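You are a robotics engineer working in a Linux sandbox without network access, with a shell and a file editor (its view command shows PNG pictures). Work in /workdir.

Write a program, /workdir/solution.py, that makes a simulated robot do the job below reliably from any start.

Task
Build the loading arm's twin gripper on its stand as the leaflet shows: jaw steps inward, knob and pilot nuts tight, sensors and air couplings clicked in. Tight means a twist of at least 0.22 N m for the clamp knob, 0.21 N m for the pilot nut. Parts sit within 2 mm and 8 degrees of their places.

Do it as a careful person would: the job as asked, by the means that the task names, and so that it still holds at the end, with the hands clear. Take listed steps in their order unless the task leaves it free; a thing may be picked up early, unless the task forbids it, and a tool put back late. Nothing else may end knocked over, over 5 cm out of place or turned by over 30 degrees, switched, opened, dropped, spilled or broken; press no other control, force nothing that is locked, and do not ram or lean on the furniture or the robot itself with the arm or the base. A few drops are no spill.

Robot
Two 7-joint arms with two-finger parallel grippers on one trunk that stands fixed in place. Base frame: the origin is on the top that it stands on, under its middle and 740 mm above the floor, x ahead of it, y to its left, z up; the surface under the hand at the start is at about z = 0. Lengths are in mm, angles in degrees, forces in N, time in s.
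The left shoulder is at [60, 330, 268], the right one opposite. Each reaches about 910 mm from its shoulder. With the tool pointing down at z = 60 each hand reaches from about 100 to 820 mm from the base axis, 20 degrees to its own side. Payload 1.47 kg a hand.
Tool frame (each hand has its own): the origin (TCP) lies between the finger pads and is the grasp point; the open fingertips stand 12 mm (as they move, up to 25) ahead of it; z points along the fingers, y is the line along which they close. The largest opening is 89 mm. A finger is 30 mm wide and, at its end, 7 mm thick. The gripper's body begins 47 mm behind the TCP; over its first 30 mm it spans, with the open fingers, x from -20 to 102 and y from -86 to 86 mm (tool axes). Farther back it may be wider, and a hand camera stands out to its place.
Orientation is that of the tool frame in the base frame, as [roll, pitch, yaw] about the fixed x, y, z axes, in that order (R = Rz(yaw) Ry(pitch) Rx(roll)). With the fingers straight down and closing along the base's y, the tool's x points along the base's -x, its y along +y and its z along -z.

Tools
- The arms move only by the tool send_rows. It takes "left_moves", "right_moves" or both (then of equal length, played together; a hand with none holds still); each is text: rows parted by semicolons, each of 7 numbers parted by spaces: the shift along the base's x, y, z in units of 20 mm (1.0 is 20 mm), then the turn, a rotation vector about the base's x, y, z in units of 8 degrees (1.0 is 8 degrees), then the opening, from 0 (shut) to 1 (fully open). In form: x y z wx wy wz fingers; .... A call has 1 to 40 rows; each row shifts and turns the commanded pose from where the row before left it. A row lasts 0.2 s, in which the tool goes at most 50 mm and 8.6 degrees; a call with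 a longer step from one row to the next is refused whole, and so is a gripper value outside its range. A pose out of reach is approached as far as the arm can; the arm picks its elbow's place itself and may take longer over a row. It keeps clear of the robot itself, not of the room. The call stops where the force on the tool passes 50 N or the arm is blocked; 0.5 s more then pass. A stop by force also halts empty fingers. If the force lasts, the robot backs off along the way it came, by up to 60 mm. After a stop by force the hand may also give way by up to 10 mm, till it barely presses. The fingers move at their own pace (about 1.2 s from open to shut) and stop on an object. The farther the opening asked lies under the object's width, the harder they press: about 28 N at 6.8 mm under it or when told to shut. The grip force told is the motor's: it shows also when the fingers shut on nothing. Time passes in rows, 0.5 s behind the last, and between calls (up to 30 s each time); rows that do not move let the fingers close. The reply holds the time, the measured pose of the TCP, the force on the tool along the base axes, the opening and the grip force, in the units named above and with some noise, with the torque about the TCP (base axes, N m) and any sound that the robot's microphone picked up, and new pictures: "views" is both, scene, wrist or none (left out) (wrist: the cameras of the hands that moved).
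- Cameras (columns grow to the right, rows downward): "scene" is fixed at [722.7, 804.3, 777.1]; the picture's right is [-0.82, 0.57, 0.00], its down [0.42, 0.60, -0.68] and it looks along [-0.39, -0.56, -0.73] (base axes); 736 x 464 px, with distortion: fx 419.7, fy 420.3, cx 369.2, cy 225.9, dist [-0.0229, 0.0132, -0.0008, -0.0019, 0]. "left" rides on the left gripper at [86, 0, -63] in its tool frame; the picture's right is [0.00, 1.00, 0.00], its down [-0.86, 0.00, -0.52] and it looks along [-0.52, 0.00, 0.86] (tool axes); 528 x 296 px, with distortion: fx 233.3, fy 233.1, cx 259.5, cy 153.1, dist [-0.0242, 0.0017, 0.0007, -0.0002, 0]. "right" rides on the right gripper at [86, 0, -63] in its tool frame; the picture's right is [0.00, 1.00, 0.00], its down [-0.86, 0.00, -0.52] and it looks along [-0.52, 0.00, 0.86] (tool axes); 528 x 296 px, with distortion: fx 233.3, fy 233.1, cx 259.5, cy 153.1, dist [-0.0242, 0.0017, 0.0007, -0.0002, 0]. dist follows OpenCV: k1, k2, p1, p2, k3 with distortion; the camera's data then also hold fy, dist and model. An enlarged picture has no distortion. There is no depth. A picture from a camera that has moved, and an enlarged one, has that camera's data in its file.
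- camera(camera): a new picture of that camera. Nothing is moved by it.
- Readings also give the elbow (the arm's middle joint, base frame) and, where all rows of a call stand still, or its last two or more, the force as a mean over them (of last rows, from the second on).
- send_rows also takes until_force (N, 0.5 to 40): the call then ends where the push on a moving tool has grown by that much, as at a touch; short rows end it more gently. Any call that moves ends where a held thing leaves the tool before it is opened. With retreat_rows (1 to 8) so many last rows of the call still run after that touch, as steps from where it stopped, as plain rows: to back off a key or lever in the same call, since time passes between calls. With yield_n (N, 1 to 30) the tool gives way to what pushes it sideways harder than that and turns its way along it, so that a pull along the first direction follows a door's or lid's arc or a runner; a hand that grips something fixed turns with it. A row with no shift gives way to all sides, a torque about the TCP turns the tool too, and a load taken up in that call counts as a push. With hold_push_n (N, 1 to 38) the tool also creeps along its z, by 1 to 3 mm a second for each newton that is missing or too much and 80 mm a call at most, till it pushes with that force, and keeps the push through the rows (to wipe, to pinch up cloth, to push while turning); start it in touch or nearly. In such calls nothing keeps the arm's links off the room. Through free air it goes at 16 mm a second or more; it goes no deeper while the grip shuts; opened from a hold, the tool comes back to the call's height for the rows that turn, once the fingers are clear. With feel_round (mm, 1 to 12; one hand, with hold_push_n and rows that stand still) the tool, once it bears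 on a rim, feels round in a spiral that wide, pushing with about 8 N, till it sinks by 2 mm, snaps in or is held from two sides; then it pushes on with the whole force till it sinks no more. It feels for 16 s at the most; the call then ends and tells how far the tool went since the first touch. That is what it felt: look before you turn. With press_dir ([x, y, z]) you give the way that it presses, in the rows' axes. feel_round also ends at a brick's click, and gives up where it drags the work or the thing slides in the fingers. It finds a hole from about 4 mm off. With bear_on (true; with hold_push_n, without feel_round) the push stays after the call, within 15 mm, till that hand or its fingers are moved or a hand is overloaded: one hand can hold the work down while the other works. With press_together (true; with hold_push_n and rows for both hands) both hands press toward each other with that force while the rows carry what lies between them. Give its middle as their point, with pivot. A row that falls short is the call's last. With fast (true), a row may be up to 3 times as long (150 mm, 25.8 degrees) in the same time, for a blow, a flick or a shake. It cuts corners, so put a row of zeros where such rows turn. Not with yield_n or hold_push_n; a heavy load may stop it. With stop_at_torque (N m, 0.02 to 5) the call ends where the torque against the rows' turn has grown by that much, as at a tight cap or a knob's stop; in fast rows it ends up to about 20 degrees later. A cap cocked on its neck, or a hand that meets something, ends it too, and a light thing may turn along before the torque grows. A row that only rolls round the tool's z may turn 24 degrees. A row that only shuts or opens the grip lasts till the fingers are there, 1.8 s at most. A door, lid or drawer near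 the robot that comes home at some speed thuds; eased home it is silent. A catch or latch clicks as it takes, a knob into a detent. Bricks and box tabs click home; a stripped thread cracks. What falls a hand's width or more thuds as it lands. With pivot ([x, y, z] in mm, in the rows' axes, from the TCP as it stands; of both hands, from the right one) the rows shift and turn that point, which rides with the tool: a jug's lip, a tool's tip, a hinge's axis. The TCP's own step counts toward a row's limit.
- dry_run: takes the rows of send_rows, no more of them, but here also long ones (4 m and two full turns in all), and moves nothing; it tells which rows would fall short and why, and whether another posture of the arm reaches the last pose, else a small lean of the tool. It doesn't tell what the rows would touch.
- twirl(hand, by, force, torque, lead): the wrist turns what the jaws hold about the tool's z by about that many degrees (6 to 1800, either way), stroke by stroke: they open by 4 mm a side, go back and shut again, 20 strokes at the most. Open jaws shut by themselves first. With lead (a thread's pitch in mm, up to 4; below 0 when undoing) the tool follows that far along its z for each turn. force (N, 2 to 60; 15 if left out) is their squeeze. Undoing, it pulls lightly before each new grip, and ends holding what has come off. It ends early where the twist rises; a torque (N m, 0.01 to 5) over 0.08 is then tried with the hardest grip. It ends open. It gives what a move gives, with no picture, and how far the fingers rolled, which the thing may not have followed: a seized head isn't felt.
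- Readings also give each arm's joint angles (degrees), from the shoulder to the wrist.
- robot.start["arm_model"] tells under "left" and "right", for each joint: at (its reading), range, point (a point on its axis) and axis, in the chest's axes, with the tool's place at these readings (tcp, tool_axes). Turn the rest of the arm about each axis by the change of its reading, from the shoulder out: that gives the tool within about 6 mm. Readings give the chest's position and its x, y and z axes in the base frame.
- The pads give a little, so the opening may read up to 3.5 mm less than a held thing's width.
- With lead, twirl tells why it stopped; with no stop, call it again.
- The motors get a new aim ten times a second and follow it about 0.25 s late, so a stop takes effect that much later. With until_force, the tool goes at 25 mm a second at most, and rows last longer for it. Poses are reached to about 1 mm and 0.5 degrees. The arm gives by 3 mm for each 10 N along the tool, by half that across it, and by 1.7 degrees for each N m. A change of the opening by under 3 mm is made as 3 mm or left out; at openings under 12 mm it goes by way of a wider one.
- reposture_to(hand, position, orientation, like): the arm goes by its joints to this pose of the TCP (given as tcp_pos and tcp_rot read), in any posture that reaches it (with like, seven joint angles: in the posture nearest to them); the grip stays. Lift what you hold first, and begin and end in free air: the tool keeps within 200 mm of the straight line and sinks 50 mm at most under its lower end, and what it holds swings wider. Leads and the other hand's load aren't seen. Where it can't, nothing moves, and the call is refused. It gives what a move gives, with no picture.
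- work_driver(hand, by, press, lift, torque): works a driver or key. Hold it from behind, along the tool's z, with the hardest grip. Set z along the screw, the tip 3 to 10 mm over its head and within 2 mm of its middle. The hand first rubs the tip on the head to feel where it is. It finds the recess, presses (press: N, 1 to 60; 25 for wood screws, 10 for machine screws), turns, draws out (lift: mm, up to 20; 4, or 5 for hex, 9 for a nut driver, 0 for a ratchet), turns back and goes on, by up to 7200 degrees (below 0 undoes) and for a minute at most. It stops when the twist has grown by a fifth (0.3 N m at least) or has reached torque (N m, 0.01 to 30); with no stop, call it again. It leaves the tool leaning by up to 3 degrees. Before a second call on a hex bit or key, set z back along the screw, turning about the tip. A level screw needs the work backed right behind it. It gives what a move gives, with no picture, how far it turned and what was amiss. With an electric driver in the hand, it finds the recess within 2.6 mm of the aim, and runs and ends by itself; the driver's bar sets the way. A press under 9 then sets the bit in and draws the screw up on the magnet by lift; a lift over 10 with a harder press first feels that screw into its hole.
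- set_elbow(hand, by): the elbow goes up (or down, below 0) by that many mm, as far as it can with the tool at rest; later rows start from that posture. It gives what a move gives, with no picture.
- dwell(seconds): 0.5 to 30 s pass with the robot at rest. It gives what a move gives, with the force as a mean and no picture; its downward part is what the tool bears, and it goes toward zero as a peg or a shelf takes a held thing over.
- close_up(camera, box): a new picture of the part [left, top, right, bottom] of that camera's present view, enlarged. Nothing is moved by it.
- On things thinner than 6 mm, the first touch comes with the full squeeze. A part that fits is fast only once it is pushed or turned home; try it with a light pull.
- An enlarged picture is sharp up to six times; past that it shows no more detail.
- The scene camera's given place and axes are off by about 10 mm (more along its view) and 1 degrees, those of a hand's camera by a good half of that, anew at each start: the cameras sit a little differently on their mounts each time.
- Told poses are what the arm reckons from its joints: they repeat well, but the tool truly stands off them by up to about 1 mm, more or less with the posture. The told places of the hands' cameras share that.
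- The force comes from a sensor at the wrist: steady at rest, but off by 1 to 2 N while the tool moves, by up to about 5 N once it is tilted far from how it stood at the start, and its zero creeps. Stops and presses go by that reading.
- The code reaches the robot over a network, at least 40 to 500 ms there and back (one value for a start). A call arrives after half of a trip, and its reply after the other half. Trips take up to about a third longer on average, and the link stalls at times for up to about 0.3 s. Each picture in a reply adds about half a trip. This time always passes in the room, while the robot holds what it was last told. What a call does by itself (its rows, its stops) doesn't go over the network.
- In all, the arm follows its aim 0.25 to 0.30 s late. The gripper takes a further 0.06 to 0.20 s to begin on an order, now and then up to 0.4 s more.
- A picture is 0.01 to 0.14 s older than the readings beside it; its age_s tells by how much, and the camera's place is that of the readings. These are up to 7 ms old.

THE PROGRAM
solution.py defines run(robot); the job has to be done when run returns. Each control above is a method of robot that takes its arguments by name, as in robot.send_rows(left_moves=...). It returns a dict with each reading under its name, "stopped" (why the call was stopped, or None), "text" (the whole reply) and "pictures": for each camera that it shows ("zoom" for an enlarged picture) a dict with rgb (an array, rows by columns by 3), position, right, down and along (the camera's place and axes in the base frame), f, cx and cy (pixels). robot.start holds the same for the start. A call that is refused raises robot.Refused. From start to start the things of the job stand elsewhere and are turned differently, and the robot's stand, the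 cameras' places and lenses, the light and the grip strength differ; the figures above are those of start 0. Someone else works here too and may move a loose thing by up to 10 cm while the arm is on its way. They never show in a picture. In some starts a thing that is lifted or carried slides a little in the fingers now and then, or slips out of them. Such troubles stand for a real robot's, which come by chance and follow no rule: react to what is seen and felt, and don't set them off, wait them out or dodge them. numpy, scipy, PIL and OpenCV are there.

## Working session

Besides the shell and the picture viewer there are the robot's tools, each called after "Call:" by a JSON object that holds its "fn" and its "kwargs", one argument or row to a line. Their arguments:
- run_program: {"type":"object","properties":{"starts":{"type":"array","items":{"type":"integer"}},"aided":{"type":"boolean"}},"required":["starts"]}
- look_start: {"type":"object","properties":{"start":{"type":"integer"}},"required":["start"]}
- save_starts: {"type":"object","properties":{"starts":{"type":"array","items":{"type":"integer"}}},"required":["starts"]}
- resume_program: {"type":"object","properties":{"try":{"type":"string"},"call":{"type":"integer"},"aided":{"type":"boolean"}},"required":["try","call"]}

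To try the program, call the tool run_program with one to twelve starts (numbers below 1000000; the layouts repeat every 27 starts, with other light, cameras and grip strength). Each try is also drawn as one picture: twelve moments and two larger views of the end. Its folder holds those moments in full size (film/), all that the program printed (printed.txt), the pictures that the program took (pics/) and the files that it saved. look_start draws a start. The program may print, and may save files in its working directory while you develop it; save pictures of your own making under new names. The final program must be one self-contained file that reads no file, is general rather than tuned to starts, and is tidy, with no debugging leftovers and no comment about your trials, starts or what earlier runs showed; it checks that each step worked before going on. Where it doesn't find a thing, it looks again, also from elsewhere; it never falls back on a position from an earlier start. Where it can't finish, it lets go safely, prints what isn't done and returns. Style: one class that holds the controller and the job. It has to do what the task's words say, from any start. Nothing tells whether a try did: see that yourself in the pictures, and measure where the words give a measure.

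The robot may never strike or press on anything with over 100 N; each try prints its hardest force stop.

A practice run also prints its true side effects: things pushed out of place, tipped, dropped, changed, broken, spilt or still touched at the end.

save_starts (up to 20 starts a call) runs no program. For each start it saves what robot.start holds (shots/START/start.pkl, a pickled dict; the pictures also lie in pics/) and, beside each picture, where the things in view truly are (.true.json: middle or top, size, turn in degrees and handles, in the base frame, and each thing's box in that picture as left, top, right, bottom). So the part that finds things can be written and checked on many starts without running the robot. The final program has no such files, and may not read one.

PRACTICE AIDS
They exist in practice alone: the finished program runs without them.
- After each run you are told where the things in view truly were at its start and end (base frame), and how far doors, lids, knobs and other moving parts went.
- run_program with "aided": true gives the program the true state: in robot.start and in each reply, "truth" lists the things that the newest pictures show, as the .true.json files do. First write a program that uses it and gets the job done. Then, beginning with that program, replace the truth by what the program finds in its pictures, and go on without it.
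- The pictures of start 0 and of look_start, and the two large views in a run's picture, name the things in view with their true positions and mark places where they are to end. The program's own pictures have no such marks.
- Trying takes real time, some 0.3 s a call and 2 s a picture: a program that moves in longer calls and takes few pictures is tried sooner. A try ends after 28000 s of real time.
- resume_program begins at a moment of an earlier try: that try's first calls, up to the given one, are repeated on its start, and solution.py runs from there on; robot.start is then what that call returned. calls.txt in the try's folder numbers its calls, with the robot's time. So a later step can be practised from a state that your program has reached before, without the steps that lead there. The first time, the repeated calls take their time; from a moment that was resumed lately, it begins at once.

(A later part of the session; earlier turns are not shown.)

```bash
cd /workdir && cat src/c_arm.py src/d_vision.py
```

```text
# ---------------------------------------------------------------- the robot

HANDS = ('left', 'right')
SHOULDERS = {'left': np.array([60.0, 330.0, 268.0]), 'right': np.array([60.0, -330.0, 268.0])}
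UPPER_ARM, FOREARM = np.hypot(52.5, 293.0), np.hypot(77.5, 342.5)
WRIST_OFFSET, HAND_LENGTH = 76.0, 247.0
FULL_OPENING = 89.0
DOWNWARD = frame(roll=180)
CAMERA_MOUNT = frame(86, 0, -63, pitch=-31.1) @ frame(yaw=90)
TRUNK = [post(52, 0, 70, 'grey', -3), block(-250, 64, -32, 32, 65, 140, 'black'),
         block(-400, -40, -40, 40, 100, 500, 'black')]


def posture(hand, pose):
    """Joint angles, elbow and wrist for a tool pose with the elbow up; None if out of easy reach."""
    shoulder, along = SHOULDERS[hand], pose[:3, 2]
    offset = (pose[:3, 3] - shoulder) * [1, 1, 0]
    for _ in range(6):
        offset = unit(offset - along * (offset @ along))
        wrist = pose[:3, 3] - HAND_LENGTH * along - WRIST_OFFSET * offset - shoulder
        span = np.linalg.norm(wrist)
        reach = np.clip(span, 140, UPPER_ARM + FOREARM - 8)
        outward = unit(wrist * [1, 1, 0])
        slope = np.arctan2(wrist @ outward, wrist[2])
        upper = slope - np.arccos((UPPER_ARM ** 2 + reach ** 2 - FOREARM ** 2) / (2 * UPPER_ARM * reach))
        lower = slope + np.arccos((FOREARM ** 2 + reach ** 2 - UPPER_ARM ** 2) / (2 * FOREARM * reach))
        lower += np.arctan2(77.5, 342.5)
        forearm = np.sin(lower) * outward + np.cos(lower) * UP
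        offset = offset + unit(forearm - along * (forearm @ along))
    offset = unit(offset)
    if span != reach or wrist @ outward < 70:
        return None
    hinge, across = unit(np.cross(forearm, along)), np.cross(UP, outward)
    sense = 1 if hand == 'right' else -1
    lift = upper - np.arctan2(52.5, 293.0)
    joints = np.degrees([sense * np.arctan2(outward[1], outward[0]), lift, 0, lower - lift,
                         sense * np.arctan2(np.cross(across, hinge) @ forearm, across @ hinge),
                         np.arccos(forearm @ along),
                         sense * np.arctan2(np.cross(offset, pose[:3, 0]) @ along, offset @ pose[:3, 0])])
    if (np.abs(joints) > [165, 105, 1, 178, 110, 165, 163]).any() or joints[5] < 12:
        return None
    return joints, shoulder + UPPER_ARM * (np.sin(upper) * outward + np.cos(upper) * UP), shoulder + wrist


def arm_terms(hand, pose, wrist_angle):
    """A tool pose as bearing, radius, height, lean and roll, all relative to the arm's base."""
    offset = pose[:3, 3] - SHOULDERS[hand] * [1, 1, 0]
    bearing = heading(offset)
    relative = turn([0, 0, -bearing]) @ pose[:3, :3] @ DOWNWARD[:3, :3]
    lean = unit(np.cross(UP, relative[:, 2])) * tilt(relative)
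    roll = heading((turn(-lean) @ relative)[:, 0])
    expected = wrist_angle * (1 if hand == 'left' else -1)
    return np.array([bearing, np.hypot(*offset[:2]), offset[2], *lean[:2], expected + wrapped(roll - expected)])


def arm_pose(hand, terms):
    bearing, radius, height, lean_x, lean_y, roll = terms
    return (frame(*SHOULDERS[hand][:2], yaw=bearing) @ pose_of([radius, 0, height], turn([lean_x, lean_y, 0]))
            @ frame(yaw=roll) @ DOWNWARD)


def fingertip(opening):
    """How far the fingertips stand ahead of the tool's origin."""
    return np.sqrt(55.0 ** 2 - (opening / 2 - 9) ** 2) - 30.0


def finger_solids(opening):
    """Pads, plates and backings of both fingers as the hand's camera sees them."""
    tip, inner = fingertip(opening) - 2, opening / 2
    return [solid for side in (frame(), frame(yaw=180)) for solid in (
        block(-14.6, 14.6, inner, inner + 2.4, tip - 36.8, tip - 0.3, 'black', side),
        block(-14.6, 14.6, inner + 2.4, inner + 7.5, tip - 37.8, tip, 'black', side),
        block(-8.7, 8.7, inner + 7.5, inner + 13.3, tip - 40, tip - 10.5, 'black', side))]


def knuckle_solids(opening):
    tip, inner = fingertip(opening), opening / 2
    return [block(-15, 15, inner - 2, inner + 24, tip - 70, tip - 39, 'black', side)
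            for side in (frame(), frame(yaw=180))]


@functools.lru_cache(maxsize=None)
def hand_balls(opening):
    """The hand as balls (x, y, z, radius) in the tool's frame."""
    tip, inner = fingertip(opening), opening / 2
    knuckle = np.interp(opening, [13, 36, 62, 89], [52, 62, 72, 80]), np.interp(opening, [13, 89], [-46, -72])
    balls = []
    for side in (-1, 1):
        balls += [(x, side * (inner + y), tip - z, 1) for x in np.linspace(-14, 14, 6)
                  for y in (1, 6) for z in (1, 7, 14, 22, 30, 38)]
        balls += [(x, side * (inner + 9), tip - z, 3.5) for x in (-6, 0, 6) for z in (13, 20, 28, 36)]
        balls += [(x, side * (inner + 8), tip - 47, 8) for x in (-8, 8)]
        balls += [(0, side * (inner + 8 + s * (knuckle[0] - inner - 8)), tip - 47 + s * (knuckle[1] - tip + 47), 8)
                  for s in (0.33, 0.67, 1)]
    balls += [(x, y, -58, 11) for x in (-10, 10) for y in np.linspace(-42, 42, 8)]
    balls += [(0, y, z, r) for z, r in ((-80, 28), (-110, 33), (-140, 38)) for y in (-24, 0, 24)]
    balls += [(-42, y, z, 17) for y in (-8, 8) for z in (-95, -110)]
    balls += [(92, 0, -79, 23), (70, 0, -100, 10), (52, 0, -112, 10), (0, 0, -175, 56), (0, 0, -230, 55)]
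    return np.array(balls, float)


def arm_balls(hand, elbow, wrist):
    shoulder = SHOULDERS[hand]
    return np.array([(*(shoulder + elbow) / 2, 75), (*elbow, 75), (*(2 * elbow + wrist) / 3, 70),
                     (*(elbow + 2 * wrist) / 3, 65), (*wrist, 65)])


def arm_base(hand):
    x, y = SHOULDERS[hand][:2]
    return [post(64, 0, 12, 'white', x, y), post(47, 12, 340, 'white', x, y),
            block(x - 95, x - 40, y - 30, y + 30, 20, 65, 'white')]


OWN_BASE = {hand: bounds(arm_base(hand), frame()) for hand in HANDS}


def rows(start, poses, opening):
    """The text of the rows that lead from start through poses."""
    steps = [np.r_[(b[:3, 3] - a[:3, 3]) / 20, turn_vector(b[:3, :3] @ a[:3, :3].T) / 8, opening / FULL_OPENING]
             for a, b in zip([start] + poses, poses)]
    return ';'.join(' '.join(f'{value:.5f}' for value in step) for step in steps)


def sweep(hand, start, end):
    """Poses on the way between two sets of arm terms, a row apart."""
    change = end - start
    shift = np.linalg.norm([np.radians(change[0]) * max(start[1], end[1]), change[1], change[2]])
    angle = np.linalg.norm([abs(change[0] + change[5]), np.hypot(*change[3:5])]) + abs(change[0]) / 3
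    count = int(np.ceil(max(shift / 42, angle / 7.5) - 0.01))
    return [arm_pose(hand, start + change * (i + 1) / count) for i in range(count)]


def clearance(hand, pose, balls, boxes):
    """The least gap between the arm, with balls on its tool, and the bench or bounding shapes."""
    found = posture(hand, pose)
    if found is None:
        return -np.inf
    centres, links = place(pose, balls[:, :3]), arm_balls(hand, *found[1:])
    near = np.vstack([boxes[distances(boxes, pose[None, :3, 3])[:, 0] < 330], OWN_BASE[hand]])
    return min((distances(near, centres) - balls[:, 3]).min(), (centres[:, 2] - balls[:, 3]).min(),
               (distances(boxes, links[:, :3]) - links[:, 3]).min())


def route(hand, start, wrist_angle, goal, balls, boxes, margin=14.0):
    """The lowest free way from start to goal as poses a row apart; None if there is none."""
    rooms = [clearance(hand, pose, balls, boxes) for pose in (start, goal)]
    if rooms[1] < 0:
        return None

    def free(pose):
        wanted = min(room - 1 + 0.15 * gap(pose, end)[0] for room, end in zip(rooms, (start, goal)))
        return clearance(hand, pose, balls, boxes) >= min(margin, wanted)

    first, last = arm_terms(hand, start, wrist_angle), arm_terms(hand, goal, posture(hand, goal)[0][6])
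    low, high = sorted([first[2], last[2]])
    detours = [(height, widest, upright) for height in (low, high, high + 30, high + 70, high + 120, high + 200, 420)
               for widest, upright in ((900, 1), (600, 1), (480, 0), (360, 0), (250, 0))]
    for detour in [None] + detours:
        corners = [first, last]
        if detour:
            height, widest, upright = detour
            tops = [np.r_[end[:2], max(end[2], min(height, end[2] + widest / 4)), end[3:]] for end in corners]
            inner = [np.r_[end[0], np.clip(end[1], 240, widest), max(end[2], height), upright * end[3:5], end[5]]
                     for end in corners]
            corners = [first, tops[0], *inner, tops[1], last]
        legs = [leg for leg in (sweep(hand, a, b) for a, b in zip(corners, corners[1:])) if leg]
        poses = [pose for leg in legs for pose in leg]
        halves = (blend(a, b, 0.5) for a, b in zip([start] + poses, poses))
        if all(map(free, poses[::3])) and all(map(free, poses)) and all(map(free, halves)):
            return [pose for leg in legs for pose in leg + leg[-1:]] or [goal]
    return None


# ---------------------------------------------------------------- seeing

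def pixels(view, points):
    """Where points, given in the camera's frame, show in its picture."""
    depth = np.maximum(points[..., 2:], 1.0)
    return view['centre'] + view['f'] * points[..., :2] / depth


def camera_pose(picture):
    axes = np.c_[picture['right'], picture['down'], picture['along']]
    return pose_of(picture['position'], Rotation.from_matrix(axes).as_matrix())


def view_of(picture, pose, fingers):
    """A picture made ready for matching, with its camera's pose and the shapes in front of it."""
    raw = picture['rgb'].astype(np.float32)
    image = cv2.GaussianBlur(raw, (0, 0), 0.9)
    return dict(image=image, grain=1.0 + np.median(np.abs(raw - image)), f=picture['f'],
                centre=np.array([picture['cx'], picture['cy']]), pose=pose, fingers=fingers)


def on_plane(view, spots, height):
    """The points at a height over the bench that pixels show."""
    flat = (np.asarray(spots) - view['centre']) / view['f']
    rays = flat @ view['pose'][:3, :2].T + view['pose'][:3, 2]
    return view['pose'][:3, 3] + rays * (height - view['pose'][2, 3]) / np.minimum(rays[..., 2:], -1e-3)


def nearest_edges(view, spots, normals, reach):
    """For each spot the way along its normal to the likeliest edge, and how clear that edge is."""
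    steps = np.arange(-reach - 1, reach + 1.01, 0.5)
    grid = (spots[:, None] + steps[:, None] * normals[:, None]).astype(np.float32)
    profile = cv2.remap(view['image'], grid[..., 0], grid[..., 1], cv2.INTER_LINEAR,
                        borderMode=cv2.BORDER_REPLICATE)
    slope = np.linalg.norm(profile[:, 2:] - profile[:, :-2], axis=2)
    before, peak, after, steps = slope[:, :-2], slope[:, 1:-1], slope[:, 2:], steps[2:-2]
    contrast = (peak / (0.05 * profile[:, 2:-2].mean(2) + view['grain'])) ** 2
    clarity = np.where((peak >= before) & (peak > after), contrast / (contrast + 1), 0)
    best = np.arange(len(spots)), np.argmax(clarity * np.exp(-1.5 * (steps / reach) ** 2), 1)
    bend = np.minimum(before[best] - 2 * peak[best] + after[best], -1e-6)
    return steps[best[1]] + np.clip(0.25 * (before[best] - after[best]) / bend, -0.5, 0.5), clarity[best]


def seen_edges(view, solids, pose, camera, blockers):
    """The edge points of a model that show in a view, with their directions, in the model's frame."""
    to_camera = inverse(camera) @ pose
    size = max(np.max(s['high'] - s['low']) for s in solids)
    spacing = np.clip(4 * np.linalg.norm(to_camera[:3, 3]) / view['f'], max(1.0, size / 120), 3.0)
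    points, directions = edge_points(solids, inverse(to_camera)[:3, 3], spacing)
    local = place(to_camera, points)
    spots = pixels(view, local)
    keep = (local[:, 2] > 20) & (spots > 3).all(1) & (spots < np.array(view['image'].shape[1::-1]) - 4).all(1)
    keep &= np.abs((unit(local) * (directions @ to_camera[:3, :3].T)).sum(1)) < 0.97
    keep[keep] = ~hidden_by(blockers, place(pose, points[keep]), camera[:3, 3])
    return points[keep], directions[keep]


def fit_edges(sights, spread, reaches):
    """Finds the unknowns that lay models' edges on the pictures' edges.

    A sight is (view, solids, blockers, poses), where poses(unknowns) gives the model's and the
    camera's pose. The unknowns start at zero and are expected within spread; reaches lists, round
    by round, how far from the model an edge is sought. Returns the unknowns and, for each sight,
    the share of its edge points that lie on a clear edge.
    """
    spread = np.asarray(spread, float)
    free, unknowns = np.flatnonzero(spread > 0), np.zeros(len(spread))
    edges, shares = {}, np.zeros(len(sights))
    for round_, reach in enumerate(reaches):
        slopes, misses = [np.diag(3 / spread[free])], [-3 * unknowns[free] / spread[free]]
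        for i, (view, solids, blockers, poses) in enumerate(sights):
            pose, camera = poses(unknowns)
            if round_ % 4 == 0:
                edges[i] = seen_edges(view, solids, pose, camera, blockers)
            points, directions = edges[i]
            if len(points) < 12:
                shares[i] = 0
                continue
            local = place(inverse(camera) @ pose, points)
            spots = pixels(view, local)
            tangents = unit(pixels(view, place(inverse(camera) @ pose, points + 0.1 * directions)) - spots)
            normals = tangents[:, ::-1] * [-1, 1]
            scale = view['f'] / np.median(local[:, 2])
            window = max(2.0, reach * scale)
            miss, clarity = nearest_edges(view, spots, normals, window)
            weight = np.sqrt(clarity / (1 + (miss / (0.35 * window)) ** 2))
            slope = np.empty((len(points), len(free)))
            for column, j in enumerate(free):
                pose, camera = poses(unknowns + 0.01 * (np.arange(len(spread)) == j))
                moved = pixels(view, place(inverse(camera) @ pose, points))
                slope[:, column] = ((moved - spots) * normals).sum(1) / 0.01
            slopes.append(slope * weight[:, None])
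            misses.append(miss * weight)
            shares[i] = np.mean(clarity * np.exp(-(miss / max(1.3, 0.4 * scale)) ** 2))
        if len(free):
            unknowns[free] += np.linalg.lstsq(np.vstack(slopes), np.concatenate(misses), rcond=None)[0]
    return unknowns, shares


def fit_pose(views, solids, pose, spread, reaches, blockers=None):
    """A model's pose fitted to views, and the share of its edges that are found."""
    sights = [(view, solids, view['fingers'] if blockers is None else np.vstack([view['fingers'], blockers]),
               lambda change, view=view: (nudged(pose, change), view['pose'])) for view in views]
    change, shares = fit_edges(sights, spread, reaches)
    return nudged(pose, change), shares.mean()
```

```bash
cd /workdir && cat src/e_detect.py src/m_controller.py dev/h_survey.py
```

```text
# ---------------------------------------------------------------- finding things

COLOURS = ('black', 'grey', 'white', 'yellow', 'red', 'blue', 'green', 'wood')
EDGE_TURNS = 8
BORDER = 150
NOTHING = np.zeros((0, 16))


def ramp(value, low, high):
    return np.clip((value - low) / (high - low), 0, 1)


def blurred(image, sigma):
    return cv2.GaussianBlur(image, (0, 0), sigma)


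def colours_in(image, likely):
    """How much each pixel differs from the bench, and how well it suits each of the colours."""
    red, green, blue = np.log(image + 6).transpose(2, 0, 1)
    tone = np.dstack([(red + green + blue) / 3, blurred(red - green, 0.8), blurred(green - blue, 0.8)])
    plain = (np.abs(tone[..., 1] - 0.05) < 0.15) & (np.abs(tone[..., 2] - 0.1) < 0.2)
    sample = tone[plain & likely] if (plain & likely).sum() > 300 else tone.reshape(-1, 3)
    bench = np.median(sample[sample[:, 0] > np.percentile(sample[:, 0], 75) - 0.4], axis=0)
    small, local = tone[::3, ::3] - bench, np.zeros(3, np.float32)
    for limits, sigma in (((0.5, 0.04, 0.045), 9), ((0.2, 0.025, 0.03), 5), ((0.12, 0.02, 0.025), 4)):
        bare = np.float32(np.exp(-(((small - local) / limits) ** 4).sum(2, keepdims=True)))
        local = np.float32((blurred(small * bare, sigma) + 0.01 * local) / (blurred(bare, sigma)[..., None] + 0.01))
    light, warm, sand = (tone - bench - cv2.resize(local, tone.shape[1::-1])).transpose(2, 0, 1)
    odd = np.maximum.reduce([ramp(-light, 0.18, 0.42), ramp(light, 0.08, 0.2), ramp(-warm - sand, 0.025, 0.065),
                             ramp(np.hypot(warm, sand), 0.08, 0.16)])
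    hues = {'yellow': ramp(sand, 0.2, 0.5) * ramp(sand - warm, 0.1, 0.3),
            'red': ramp(warm, 0.2, 0.5) * ramp(warm - sand, 0.1, 0.3),
            'blue': ramp(-warm - sand, 0.35, 0.6) * ramp(-sand, 0.12, 0.3),
            'green': ramp(-warm, 0.1, 0.22) * ramp(sand - warm, 0.05, 0.2),
            'wood': ramp(np.minimum(warm, sand), 0.08, 0.18) * ramp(np.abs(sand - warm), 0.3, 0.2)}
    dull = odd * (1 - np.maximum.reduce(list(hues.values())))
    hues.update(black=dull * ramp(-light, 0.25, 0.75), grey=dull * ramp(light, -1.25, -0.7),
                white=dull * ramp(light, -0.45, -0.05))
    return odd, hues


def edge_maps(image, grain):
    """How clear an edge each pixel shows, for each direction of the edge's normal."""
    dx, dy = (cv2.Sobel(image, -1, *order, ksize=1) for order in ((1, 0), (0, 1)))
    xx, yy, xy = (dx * dx).sum(2), (dy * dy).sum(2), (dx * dy).sum(2)
    contrast = (xx + yy) / (0.1 * image.mean(2) + 2 * grain) ** 2
    angle = np.arange(EDGE_TURNS)[:, None, None] * 2 * np.pi / EDGE_TURNS
    agreement = (np.cos(angle) * (xx - yy) + np.sin(angle) * 2 * xy) / (xx + yy + 1e-6)
    return contrast / (contrast + 1) * np.maximum(agreement, 0) ** 2


def with_evidence(view, point, boxes=NOTHING):
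    """A copy of a view at about a pixel per mm, with maps of what speaks for each colour and edge."""
    shrink = min(1.0, 1.3 * np.linalg.norm(point - view['pose'][:3, 3]) / view['f'])
    image = cv2.resize(view['image'], None, fx=shrink, fy=shrink, interpolation=cv2.INTER_AREA)
    view = dict(view, image=image, f=view['f'] * shrink, centre=(view['centre'] + 0.5) * shrink - 0.5, full=view)
    grid = np.dstack(np.meshgrid(*(np.arange(4, size, 8) for size in image.shape[1::-1])))
    likely = ~hidden_by(np.vstack([boxes, view['fingers']]), on_plane(view, grid.reshape(-1, 2), 0), view['pose'][:3, 3])
    likely = cv2.resize(np.uint8(likely.reshape(grid.shape[:2])), image.shape[1::-1]) > 0
    view['odd'], view['hues'] = colours_in(image, likely)
    maps = [1.3 * view['hues'][colour] + 0.7 * view['odd'] - 1 for colour in COLOURS]
    maps = np.concatenate([maps, edge_maps(image, view['grain']) - 0.3])
    view['maps'] = np.pad(np.float32(maps), ((0, 0), (BORDER, BORDER), (BORDER, BORDER)))
    return view


def painted(view, solids, pose, stride=1):
    """The pixels that a model covers in a view, and the numbers of their colours."""
    to_camera = inverse(view['pose']) @ pose
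    level = inverse(to_camera)[2, 3]
    solids = sorted((s for s in solids if s['colour']), key=lambda s: -abs(level - (s['low'][2] + s['high'][2]) / 2))
    clouds = [np.clip(pixels(view, place(to_camera @ s['pose'], s['corners'])), -900, 1500) / stride for s in solids]
    origin = np.floor(np.vstack(clouds).min(0))
    labels = np.zeros(np.int32(np.vstack(clouds).max(0) - origin + 2)[::-1] * 2, np.uint8)
    for solid, cloud in zip(solids, clouds):
        cv2.fillConvexPoly(labels, cv2.convexHull(np.int32((cloud - origin) * 16)),
                           COLOURS.index(solid['colour']) + 1, shift=3)
    y, x = np.nonzero(labels[::2, ::2])
    return np.int32(np.c_[x, y] + origin) * stride, labels[2 * y, 2 * x].astype(int) - 1


def in_picture(view, spots, margin=0):
    return ((spots >= margin) & (spots < np.array(view['image'].shape[1::-1]) - margin)).all(-1)


def best_shift(view, solids, pose, reach, with_edges, blockers=NOTHING):
    """The evidence for a model, in mm squared, and the shift in pixels at which it is greatest."""
    scale = view['f'] / np.linalg.norm(pose[:3, 3] - view['pose'][:3, 3])
    stride = 2 if len(solids) < 14 and solids[0]['high'][0] < 20 else 3
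    spots, layers = painted(view, solids, pose, stride)
    weights = np.full(len(spots), (stride / scale) ** 2)
    if with_edges:
        to_camera = inverse(view['pose']) @ pose
        points, directions = seen_edges(view, solids, pose, view['pose'], blockers)
        edge = pixels(view, place(to_camera, points))
        dx, dy = (pixels(view, place(to_camera, points + 0.1 * directions)) - edge).T
        turns = np.int32(np.round((np.arctan2(dy, dx) / np.pi + 0.5) * EDGE_TURNS)) % EDGE_TURNS
        spots, layers = np.vstack([spots, np.int32(np.round(edge))]), np.r_[layers, len(COLOURS) + turns]
        weights = np.r_[weights, np.full(len(edge), 12.0)]
    keep = in_picture(view, spots, -20)
    steps = np.arange(0, min(reach * scale, BORDER - 22) + 1, 1 if with_edges else 2).astype(int)
    shifts = np.dstack(np.meshgrid(*[np.r_[-steps[:0:-1], steps]] * 2)).reshape(-1, 2)
    _, height, width = view['maps'].shape
    starts = (layers[keep] * height + spots[keep, 1] + BORDER) * width + spots[keep, 0] + BORDER
    evidence = np.float32(weights[keep]) @ view['maps'].take(starts[:, None] + shifts @ [1, width])
    return evidence.max(), shifts[evidence.argmax()]


def slid(view, kind, pose, reach, with_edges):
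    """The greatest evidence for a thing that may lie up to reach from a pose, and its pose there."""
    evidence, shift = best_shift(view, MODELS[kind], pose, reach, with_edges, view['fingers'])
    middle = place(pose, MIDDLES[kind])
    moved = on_plane(view, pixels(view, place(inverse(view['pose']), middle)) + shift, middle[2])
    return evidence, pose_of(pose[:3, 3] + moved - middle, pose[:3, :3])


def shown_share(view, kind, pose, boxes):
    """How much of a thing's outline lies in the picture with nothing in front of it."""
    points = place(pose, MIDDLES[kind] + 0.85 * (CORNERS[kind][::3] - MIDDLES[kind]))
    local = place(inverse(view['pose']), points)
    shown = in_picture(view, pixels(view, local), 2) & (local[:, 2] > 20)
    return np.mean(shown & ~hidden_by(np.vstack([view['fingers'], boxes]), points, view['pose'][:3, 3]))


def examined(view, kind, pose, boxes):
    """A loose part fitted to a view from a pose near its own, with how well it suits."""
    pose, edges = fit_pose([view['full']], MODELS[kind], pose, [3, 3, 0, 0, 0, 10], [2.5, 2, 1.5, 1.2, 1, 0.7], boxes)
    spots, layers = painted(view, MODELS[kind], pose)
    keep = in_picture(view, spots)
    colour = view['maps'][layers[keep], spots[keep, 1] + BORDER, spots[keep, 0] + BORDER].sum() / max(keep.sum(), 1)
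    evidence = best_shift(view, MODELS[kind], pose, 0, True, view['fingers'])[0]
    return dict(thing_at(kind, pose), edges=edges, colour=colour, shown=shown_share(view, kind, pose, boxes),
                evidence=evidence * edges ** 0.5 * (1 if lies_as_usual(kind, pose) else 0.85),
                scale=view['full']['f'] / np.linalg.norm(pose[:3, 3] - view['pose'][:3, 3]))


def convincing(thing):
    return thing['edges'] > 0.33 and thing['colour'] > 0.3 and thing['edges'] + thing['colour'] / 2 > 0.7


def part_at(view, pixel, kinds, boxes, level=0.0):
    """The loose part that explains the picture round a pixel best, or None."""
    spot = np.r_[on_plane(view, pixel, level + 12)[:2], level]
    rough = []
    for kind in kinds:
        reach = 30 if kind == 'body' else 16
        tries = [(*slid(view, kind, rested(kind, rotation, spot), reach, False), kind) for rotation in attitudes(kind)]
        tries.sort(key=lambda entry: -entry[0])
        rough += tries[:8] + [entry for entry in tries[8:] if lies_as_usual(kind, entry[1])][:8]
    most = max(entry[0] for entry in rough)
    closer = [(*slid(view, kind, pose, 5, True), kind) for evidence, pose, kind in rough if evidence > 0.3 * most]
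    closer.sort(key=lambda entry: -entry[0] * (1 if lies_as_usual(entry[2], entry[1]) else 0.85))
    found = [examined(view, kind, pose, boxes) for _, pose, kind in closer[:5]]
    found = [thing for thing in found if convincing(thing) and not overlaps(thing, boxes)]
    return max(found, key=lambda thing: thing['evidence'], default=None)


def overlaps(thing, boxes):
    return len(boxes) > 0 and distances(boxes, place(thing['pose'], MIDDLES[thing['kind']])[None]).min() < 2


def kinds_at(view, pixel, scale):
    """The kinds of part that the colours round a pixel leave possible."""
    x, y = np.int32(pixel)
    reach = int(14 * scale)
    area = {colour: hue[max(y - reach, 0):y + reach, max(x - reach, 0):x + reach].sum() / scale ** 2
            for colour, hue in view['hues'].items()}
    needs = {'cover': area['red'] > 120, 'piston': area['yellow'] > 120, 'sensor': area['yellow'] > 50,
             'coupling': area['yellow'] > 15 and area['white'] + area['blue'] > 10,
             'jaw': area['black'] > 70, 'knob': area['black'] > 250,
             'nut': area['grey'] > 150, 'body': area['grey'] > 300}
    return [kind for kind, possible in needs.items() if possible]


def parts_in(view, boxes, known, on_bench):
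    """The loose parts in a view besides those that are known; on_bench tells where parts can lie."""
    eye, hues = view['pose'][:3, 3], view['hues']
    left = np.float32(view['odd'] * (1 - np.maximum.reduce([hues['blue'], hues['green'], hues['wood']])))
    scale = view['f'] / np.linalg.norm(on_plane(view, np.array(left.shape[::-1]) / 2, 10) - eye)
    grown = np.vstack([boxes, view['fingers']]) + np.r_[np.zeros(12), 2.5, 2.5, 2.5, 0]
    found = []

    def explain(thing):
        spots = painted(view, MODELS[thing['kind']], thing['pose'])[0]
        mask = np.zeros(left.shape, np.uint8)
        mask[tuple(spots[in_picture(view, spots)].T[::-1])] = 1
        left[cv2.dilate(mask, np.ones((5, 5))) > 0] = 0

    for thing in known:
        explain(thing)
    y, x = np.nonzero(left[::3, ::3] > 0.2)
    points = on_plane(view, 3 * np.c_[x, y], 1)
    covered = np.zeros(left[::3, ::3].shape, np.uint8)
    covered[y, x] = hidden_by(grown, points, eye) | ~on_bench(points)
    left[np.kron(covered, np.ones((3, 3), bool))[:left.shape[0], :left.shape[1]] > 0] = 0
    surround = blurred(np.float32(view['odd']), 30 * scale)
    for _ in range(24):
        bulk = blurred(left, 4 * scale) * (surround < 0.85)
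        y, x = np.unravel_index(bulk.argmax(), bulk.shape)
        if bulk[y, x] < 0.42:
            break
        others = np.vstack([boxes] + [thing['boxes'] for thing in known + found])
        kinds = kinds_at(view, (x, y), scale)
        thing = part_at(view, (x, y), kinds, others) if kinds else None
        if thing:
            found.append(thing)
            explain(thing)
        cv2.circle(left, (int(x), int(y)), int((6 if thing else 14) * scale), 0, -1)
    return found


def rough_pose(views, kind, colour, boxes=NOTHING):
    """Where a big thing's footprint covers the most of its colour in plan, and the share that it covers."""
    cell, solids = 5.0, [solid for solid in MODELS[kind] if solid['colour'] == colour]
    x, y = np.meshgrid(np.arange(-100, 1000, cell), np.arange(-800, 800, cell), indexing='ij')
    plan = np.stack([x, y, np.full(x.shape, solids[0]['high'][2])], -1)
    total, count = np.zeros(x.shape, np.float32), np.zeros(x.shape, np.float32)
    for view in views:
        local = place(inverse(view['pose']), plan)
        spots = np.float32(pixels(view, local))
        hue = cv2.remap(np.float32(view['hues'][colour]), spots[..., 0], spots[..., 1], cv2.INTER_LINEAR)
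        shown = in_picture(view, spots) & (local[..., 2] > 20)
        marked = shown & (hue > 0.2)
        shown[marked] = ~hidden_by(np.vstack([boxes, view['fingers']]), plan[marked], view['pose'][:3, 3])
        total, count = total + hue * shown, count + shown
    steps = np.arange(-38, 39) * cell
    patch = np.stack([*np.meshgrid(steps, steps, indexing='ij'), np.full((77, 77), 3.0)], -1).reshape(-1, 3)
    best = 0.0, None
    for yaw in np.arange(-180, 0, 3.0):
        away = distances(bounds(solids, frame(yaw=yaw)), patch).min(0).reshape(77, 77)
        mask = np.float32((away <= 0) - 0.6 * ((away > 4) & (away < 24))) / (away <= 0).sum()
        score = cv2.filter2D(total / np.maximum(count, 1), -1, np.float32(mask), borderType=cv2.BORDER_CONSTANT)
        i, j = np.unravel_index(score.argmax(), score.shape)
        if score[i, j] > best[0]:
            best = score[i, j], frame(x[i, j], y[i, j], yaw=yaw)
    return best[1], best[0]


def big_thing(views, kind, poses, reach, boxes=NOTHING):
    """A big thing fitted to the views that show most of it, from the best of some rough poses; or None."""
    shares = [shown_share(view, kind, poses[0], boxes) for view in views]
    views = [views[i] for i in np.argsort(shares)[::-1][:3] if shares[i] > 0.45]
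    if not views:
        return None
    free = [4, 4, 4, 8, 8, 3] if kind == 'bar' else [4, 4, 0, 0, 0, 3]
    found = []
    for _, pose in sorted((slid(views[0], kind, pose, reach, True) for pose in poses), key=lambda e: -e[0])[:3]:
        pose, edges = fit_pose([view['full'] for view in views], MODELS[kind], pose, free,
                               [4, 3, 3, 2, 2, 1.5, 1, 1], boxes)
        evidence = sum(best_shift(view, MODELS[kind], pose, 0, True, view['fingers'])[0] for view in views)
        found.append(dict(thing_at(kind, pose), edges=edges, evidence=evidence))
    best = max(found, key=lambda thing: thing['evidence'])
    return best if best['edges'] > 0.3 and best['evidence'] > 0 else None


def lies_about(kind, pose):
    """The poses to try for a big thing whose footprint is roughly known."""
    lies = [(12, 0), (0, 0), (9.5, 18), (9.5, -18)] if kind == 'bar' else [(0, 0)]
    return [pose @ frame(yaw=flip + turned) @ frame(z=height, roll=roll)
            for flip in (0, 180) for turned in (0, -2.5, 2.5) for height, roll in lies]


def rough_mount(view):
    """The place of a hand's camera on the tool, from where the open fingers show in its picture."""
    view, best = with_evidence(view, view['tool'][:3, 3]), (-np.inf, None)
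    for depth in range(-21, 22, 3):
        mount = CAMERA_MOUNT @ frame(z=depth)
        evidence, shift = best_shift(dict(view, pose=view['tool'] @ mount), finger_solids(view['opening']),
                                     view['tool'], 24, True)
        if evidence > best[0]:
            best = evidence, mount @ frame(*(-shift * inverse(mount)[2, 3] / view['f']))
    return best[1]


def calibrated(mount, finger_views, stand_views, stand):
    """A camera's mount and the stand's pose fitted together, and the least share of edges found."""
    def camera(view, change):
        return view['tool'] @ mount @ nudged(frame(), change[:6])

    sights = [(view, finger_solids(view['opening']), NOTHING, lambda c, view=view: (view['tool'], camera(view, c)))
              for view in finger_views]
    sights += [(view, MODELS['stand'], view['fingers'], lambda c, view=view: (nudged(stand, c[6:]), camera(view, c)))
               for view in stand_views]
    change, shares = fit_edges(sights, [4, 4, 4, 0.6, 0.6, 0.6, 5, 5, 0.4, 0, 0, 2], [3, 2.5, 2, 1.5, 1.5, 1, 1, 0.7])
    return mount @ nudged(frame(), change[:6]), nudged(stand, change[6:]), shares.min()


# ---------------------------------------------------------------- the controller and the job

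SIGHT = unit(CAMERA_MOUNT[:3, :3] @ [0, -0.18, 1])      # from a hand's camera, just over its fingers


class Setback(Exception):
    """A step did not go as planned."""


def vantage(point, yaw, lean, distance):
    """The tool's pose from which its camera sees a point; a lean lifts the camera's side."""
    rotation = (frame(yaw=yaw, pitch=-lean) @ DOWNWARD)[:3, :3]
    return pose_of(point - rotation @ (CAMERA_MOUNT[:3, 3] + distance * SIGHT), rotation)


class GripperBuilder:
    """Drives the two arms and builds the twin gripper."""

    def __init__(self, robot):
        self.robot = robot
        self.readings = dict(robot.start)
        self.aim = {hand: self.tool(hand) for hand in HANDS}    # the commanded poses
        self.arrivals = dict.fromkeys(HANDS, 1)                 # readings that each aim rests on
        self.opening = dict.fromkeys(HANDS, FULL_OPENING)
        self.lens = {hand: frame() for hand in HANDS}           # true camera in the told camera's frame
        self.stand = None
        self.main = self.side = None
        self.things = []

    # ------------------------------------------------------------ moving

    def call(self, control, **arguments):
        reply = getattr(self.robot, control)(**arguments)
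        self.readings.update(reply)
        return reply

    def tool(self, hand):
        return frame(*self.readings[f'{hand}_tcp_pos'], *self.readings[f'{hand}_tcp_rot'])

    def width(self, hand):
        return self.readings[f'{hand}_width']

    def wrist_angle(self, hand):
        return self.readings[f'{hand}_joint angles'][6]

    def reset_aim(self, hand):
        self.aim[hand], self.arrivals[hand] = self.tool(hand), 1

    def follow(self, hand, poses, opening=None, **options):
        """Takes the tool through poses that lie a row apart; tells whether it got to the last."""
        if opening is not None:
            self.opening[hand] = opening
        for first in range(0, len(poses), 40):
            batch = poses[first:first + 40]
            moves = {f'{hand}_moves': rows(self.aim[hand], batch, self.opening[hand])}
            stopped = self.call('send_rows', views='none', **moves, **options)['stopped']
            shift, angle = gap(self.tool(hand), batch[-1])
            if stopped or shift > 4 or angle > 2.5:
                self.reset_aim(hand)
                return False
            self.arrivals[hand] += 1
            self.aim[hand] = blend(batch[-1], self.tool(hand), 1 / min(self.arrivals[hand], 6))
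        return True

    def obstacles(self, hand):
        """Bounding shapes of all that a hand and its arm must keep clear of."""
        other = HANDS[hand == 'left']
        tool, found = self.tool(other), posture(other, self.tool(other))
        balls = np.array([(0, 0, -40, 90), (80, 0, -80, 45), (0, 0, -140, 70), (0, 0, -230, 65)], float)
        balls[:, :3] = place(tool, balls[:, :3])
        wrist = found[2] if found else balls[-1, :3]
        balls = np.vstack([balls, arm_balls(other, np.array(self.readings[f'{other}_elbow']), wrist)])
        arm = [post(r, z - r, z + r, 'white', x, y) for x, y, z, r in balls]
        return np.vstack([bounds(TRUNK + arm, frame()), OWN_BASE[other], bounds(SURROUNDINGS, self.stand),
                          bounds(MODELS['stand'], self.stand)] + [thing['boxes'] for thing in self.things])

    def way_to(self, hand, goal, boxes):
        return route(hand, self.aim[hand], self.wrist_angle(hand), goal, hand_balls(FULL_OPENING), boxes)

    def travel(self, hand, goals, opening=None):
        """Takes a hand by a free way to the first of the goals that it can get to; tells whether it did."""
        boxes = self.obstacles(hand)
        for goal in goals:
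            poses = self.way_to(hand, goal, boxes)
            if poses and self.follow(hand, poses, opening):
                return True
        return False

    def unwind(self, hand):
        """Turns a hand's camera away from its own arm, which leaves the wrist free both ways."""
        terms = arm_terms(hand, self.tool(hand), 0)
        goal = arm_pose(hand, [terms[0], np.clip(terms[1], 260, 520), max(terms[2], 340), 0, 0, 0])
        angles = Rotation.from_matrix(goal[:3, :3]).as_euler('xyz', degrees=True)
        self.call('reposture_to', hand=hand, position=goal[:3, 3].tolist(), orientation=angles.tolist(),
                  like=posture(hand, goal)[0].tolist())
        self.reset_aim(hand)

    def park(self, hand):
        """Folds an arm up high, away from the other arm, the stand and the wall."""
        def merit(pose):
            wall = min(420 - place(inverse(self.stand) @ pose, [100, 0, 0])[1], 100)
            other = SHOULDERS[HANDS[hand == 'left']]
            return 4 * wall + gap(pose, self.stand)[0] + np.linalg.norm(pose[:3, 3] - other)

        goals = [arm_pose(hand, [bearing, 240, 540, 0, 0, 0]) for bearing in range(-90, 91, 15)]
        if not self.travel(hand, sorted(goals, key=merit, reverse=True)):
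            raise Setback(f'the {hand} arm finds no way to rest')

    # ------------------------------------------------------------ looking

    def look(self, hand, point=None, zoom=1.0, middle=None):
        """An enlarged picture from a hand's camera, about a point or a pixel."""
        wide, tool = self.robot.start['pictures'][hand], self.tool(hand)
        size = np.array(wide['rgb'].shape[1::-1], float)
        if point is not None:
            local = place(inverse(tool @ CAMERA_MOUNT), point)
            middle = [wide['cx'], wide['cy']] + wide['f'] * local[:2] / max(local[2], 1)
        corner = np.clip((size / 2 if middle is None else middle) - size / zoom / 2, 0, size - size / zoom)
        picture = self.robot.close_up(camera=hand, box=[*corner, *(corner + size / zoom)])['pictures']['zoom']
        return view_of(picture, self.lens[hand], tool, self.width(hand))

    def find_stand(self):
        pictures = self.robot.start['pictures']
        self.stand, score = rough_stand([pictures['scene']])
        ahead = {hand: place(inverse(self.stand), SHOULDERS[hand])[1] for hand in HANDS}
        self.main, self.side = sorted(HANDS, key=ahead.get)
import pickle, time
def run(robot):
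    b=GripperBuilder(robot); n=[0]; t0=time.time()
    cu=robot.close_up
    def keep(tag,hand,**k):
        class R:
            start=robot.start
            def close_up(s,**a):
                r=robot.close_up(**a); s.p=r['pictures']['zoom']; return r
        r=R(); b.robot=r; v=b.look(hand,**k); b.robot=robot
        pickle.dump(dict(pic=dict(r.p),tool=v['tool'],opening=v['opening'],hand=hand,stand=b.stand,joints=b.readings[hand+'_joint angles']),open('v%02d_%s.pkl'%(n[0],tag),'wb')); n[0]+=1
        return v
    def rep(tag,h): print(tag,h,b.readings['t'],round(time.time()-t0),b.readings[h+'_tcp_pos'],b.readings[h+'_joint angles'],np.round(posture(h,b.tool(h))[0]) if posture(h,b.tool(h)) else None,b.readings['stopped'],flush=True)
    b.find_stand()
    b.things=[dict(boxes=bounds([block(-700,700,-400,450,0,50,'white'),block(-200,200,20,240,0,105,'white')],b.stand))]
    b.unwind(b.side);rep('unw',b.side)
    keep('fing',b.side,middle=(260,235),zoom=1.7)
    b.park(b.side);rep('park',b.side)
    h=b.main
    b.unwind(h);rep('unw',h)
    keep('fing',h,middle=(260,235),zoom=1.7)
    c=place(b.stand,[0,0,20]);out=heading(c-SHOULDERS[h])
    for u,yaw,lean in((0,0,15),(-60,-70,0),(60,-135,-10),(60,70,25),(-60,135,5)):
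        p=place(b.stand,[u,0,20])
        ok=b.travel(h,[vantage(p,out+yaw*k,lean*j,d) for k,j,d in((1,1,230),(1,0,240),(.8,0,260))]);rep('cal %s'%ok,h)
        keep('cal',h)
    keep('fing',h,middle=(260,235),zoom=1.7)
    b.follow(h,[b.aim[h]],40);keep('fing',h,middle=(260,215),zoom=2.5)
    b.follow(h,[b.aim[h]],89)
    grid=place(b.stand,[(u,v,10) for u in range(-560,681,40) for v in range(-320,401,40)])
    fixed=np.vstack([bounds(MAST,frame()),*OWN_BASE.values(),bounds(SURROUNDINGS,b.stand)])
    grid=grid[(distances(fixed,grid).min(0)>15)&(grid[:,0]>-60)]
    boxes=b.obstacles(h)
    cands=[arm_pose(h,[be,r,z,0,-le,ro]) for be in range(-160,161,20) for r,z,le,ro in((260,280,0,0),(260,280,25,0),(400,280,18,0),(520,260,18,0),(620,260,30,0),(700,280,45,0),(300,260,10,90),(300,260,10,-90))]
    cands=[c for c in cands if clearance(h,c,hand_balls(89.),boxes)>25]
    def cover(c):
        cam=c@CAMERA_MOUNT;l=place(inverse(cam),grid);px=[260,153]+233*l[:,:2]/np.maximum(l[:,2:],1);d=np.linalg.norm(l,axis=1)
        return (px[:,0]>20)&(px[:,0]<508)&(px[:,1]>20)&(px[:,1]<178)&(d<560)&(cam[2,3]/d>.6)&~hidden_by(fixed,grid,cam[:3,3])
    cov=np.array([cover(c) for c in cands]);un=np.ones(len(grid),bool)
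    print('cands',len(cands),'grid',len(grid),'coverable',cov.any(0).sum())
    for i in range(9):
        gain=(cov&un).sum(1)
        if gain.max()<6:break
        k=np.argmax(gain/(1+np.array([gap(c,b.aim[h])[0] for c in cands])/1200))
        ok=b.travel(h,[cands[k]]);rep('survey %s %d'%(ok,gain[k]),h)
        if ok:
            un&=~cov[k]
            for m in((0,0),(528,0)):keep('sur',h,middle=m,zoom=1.5)
        cov[k]=False
    print('left',un.sum())
```

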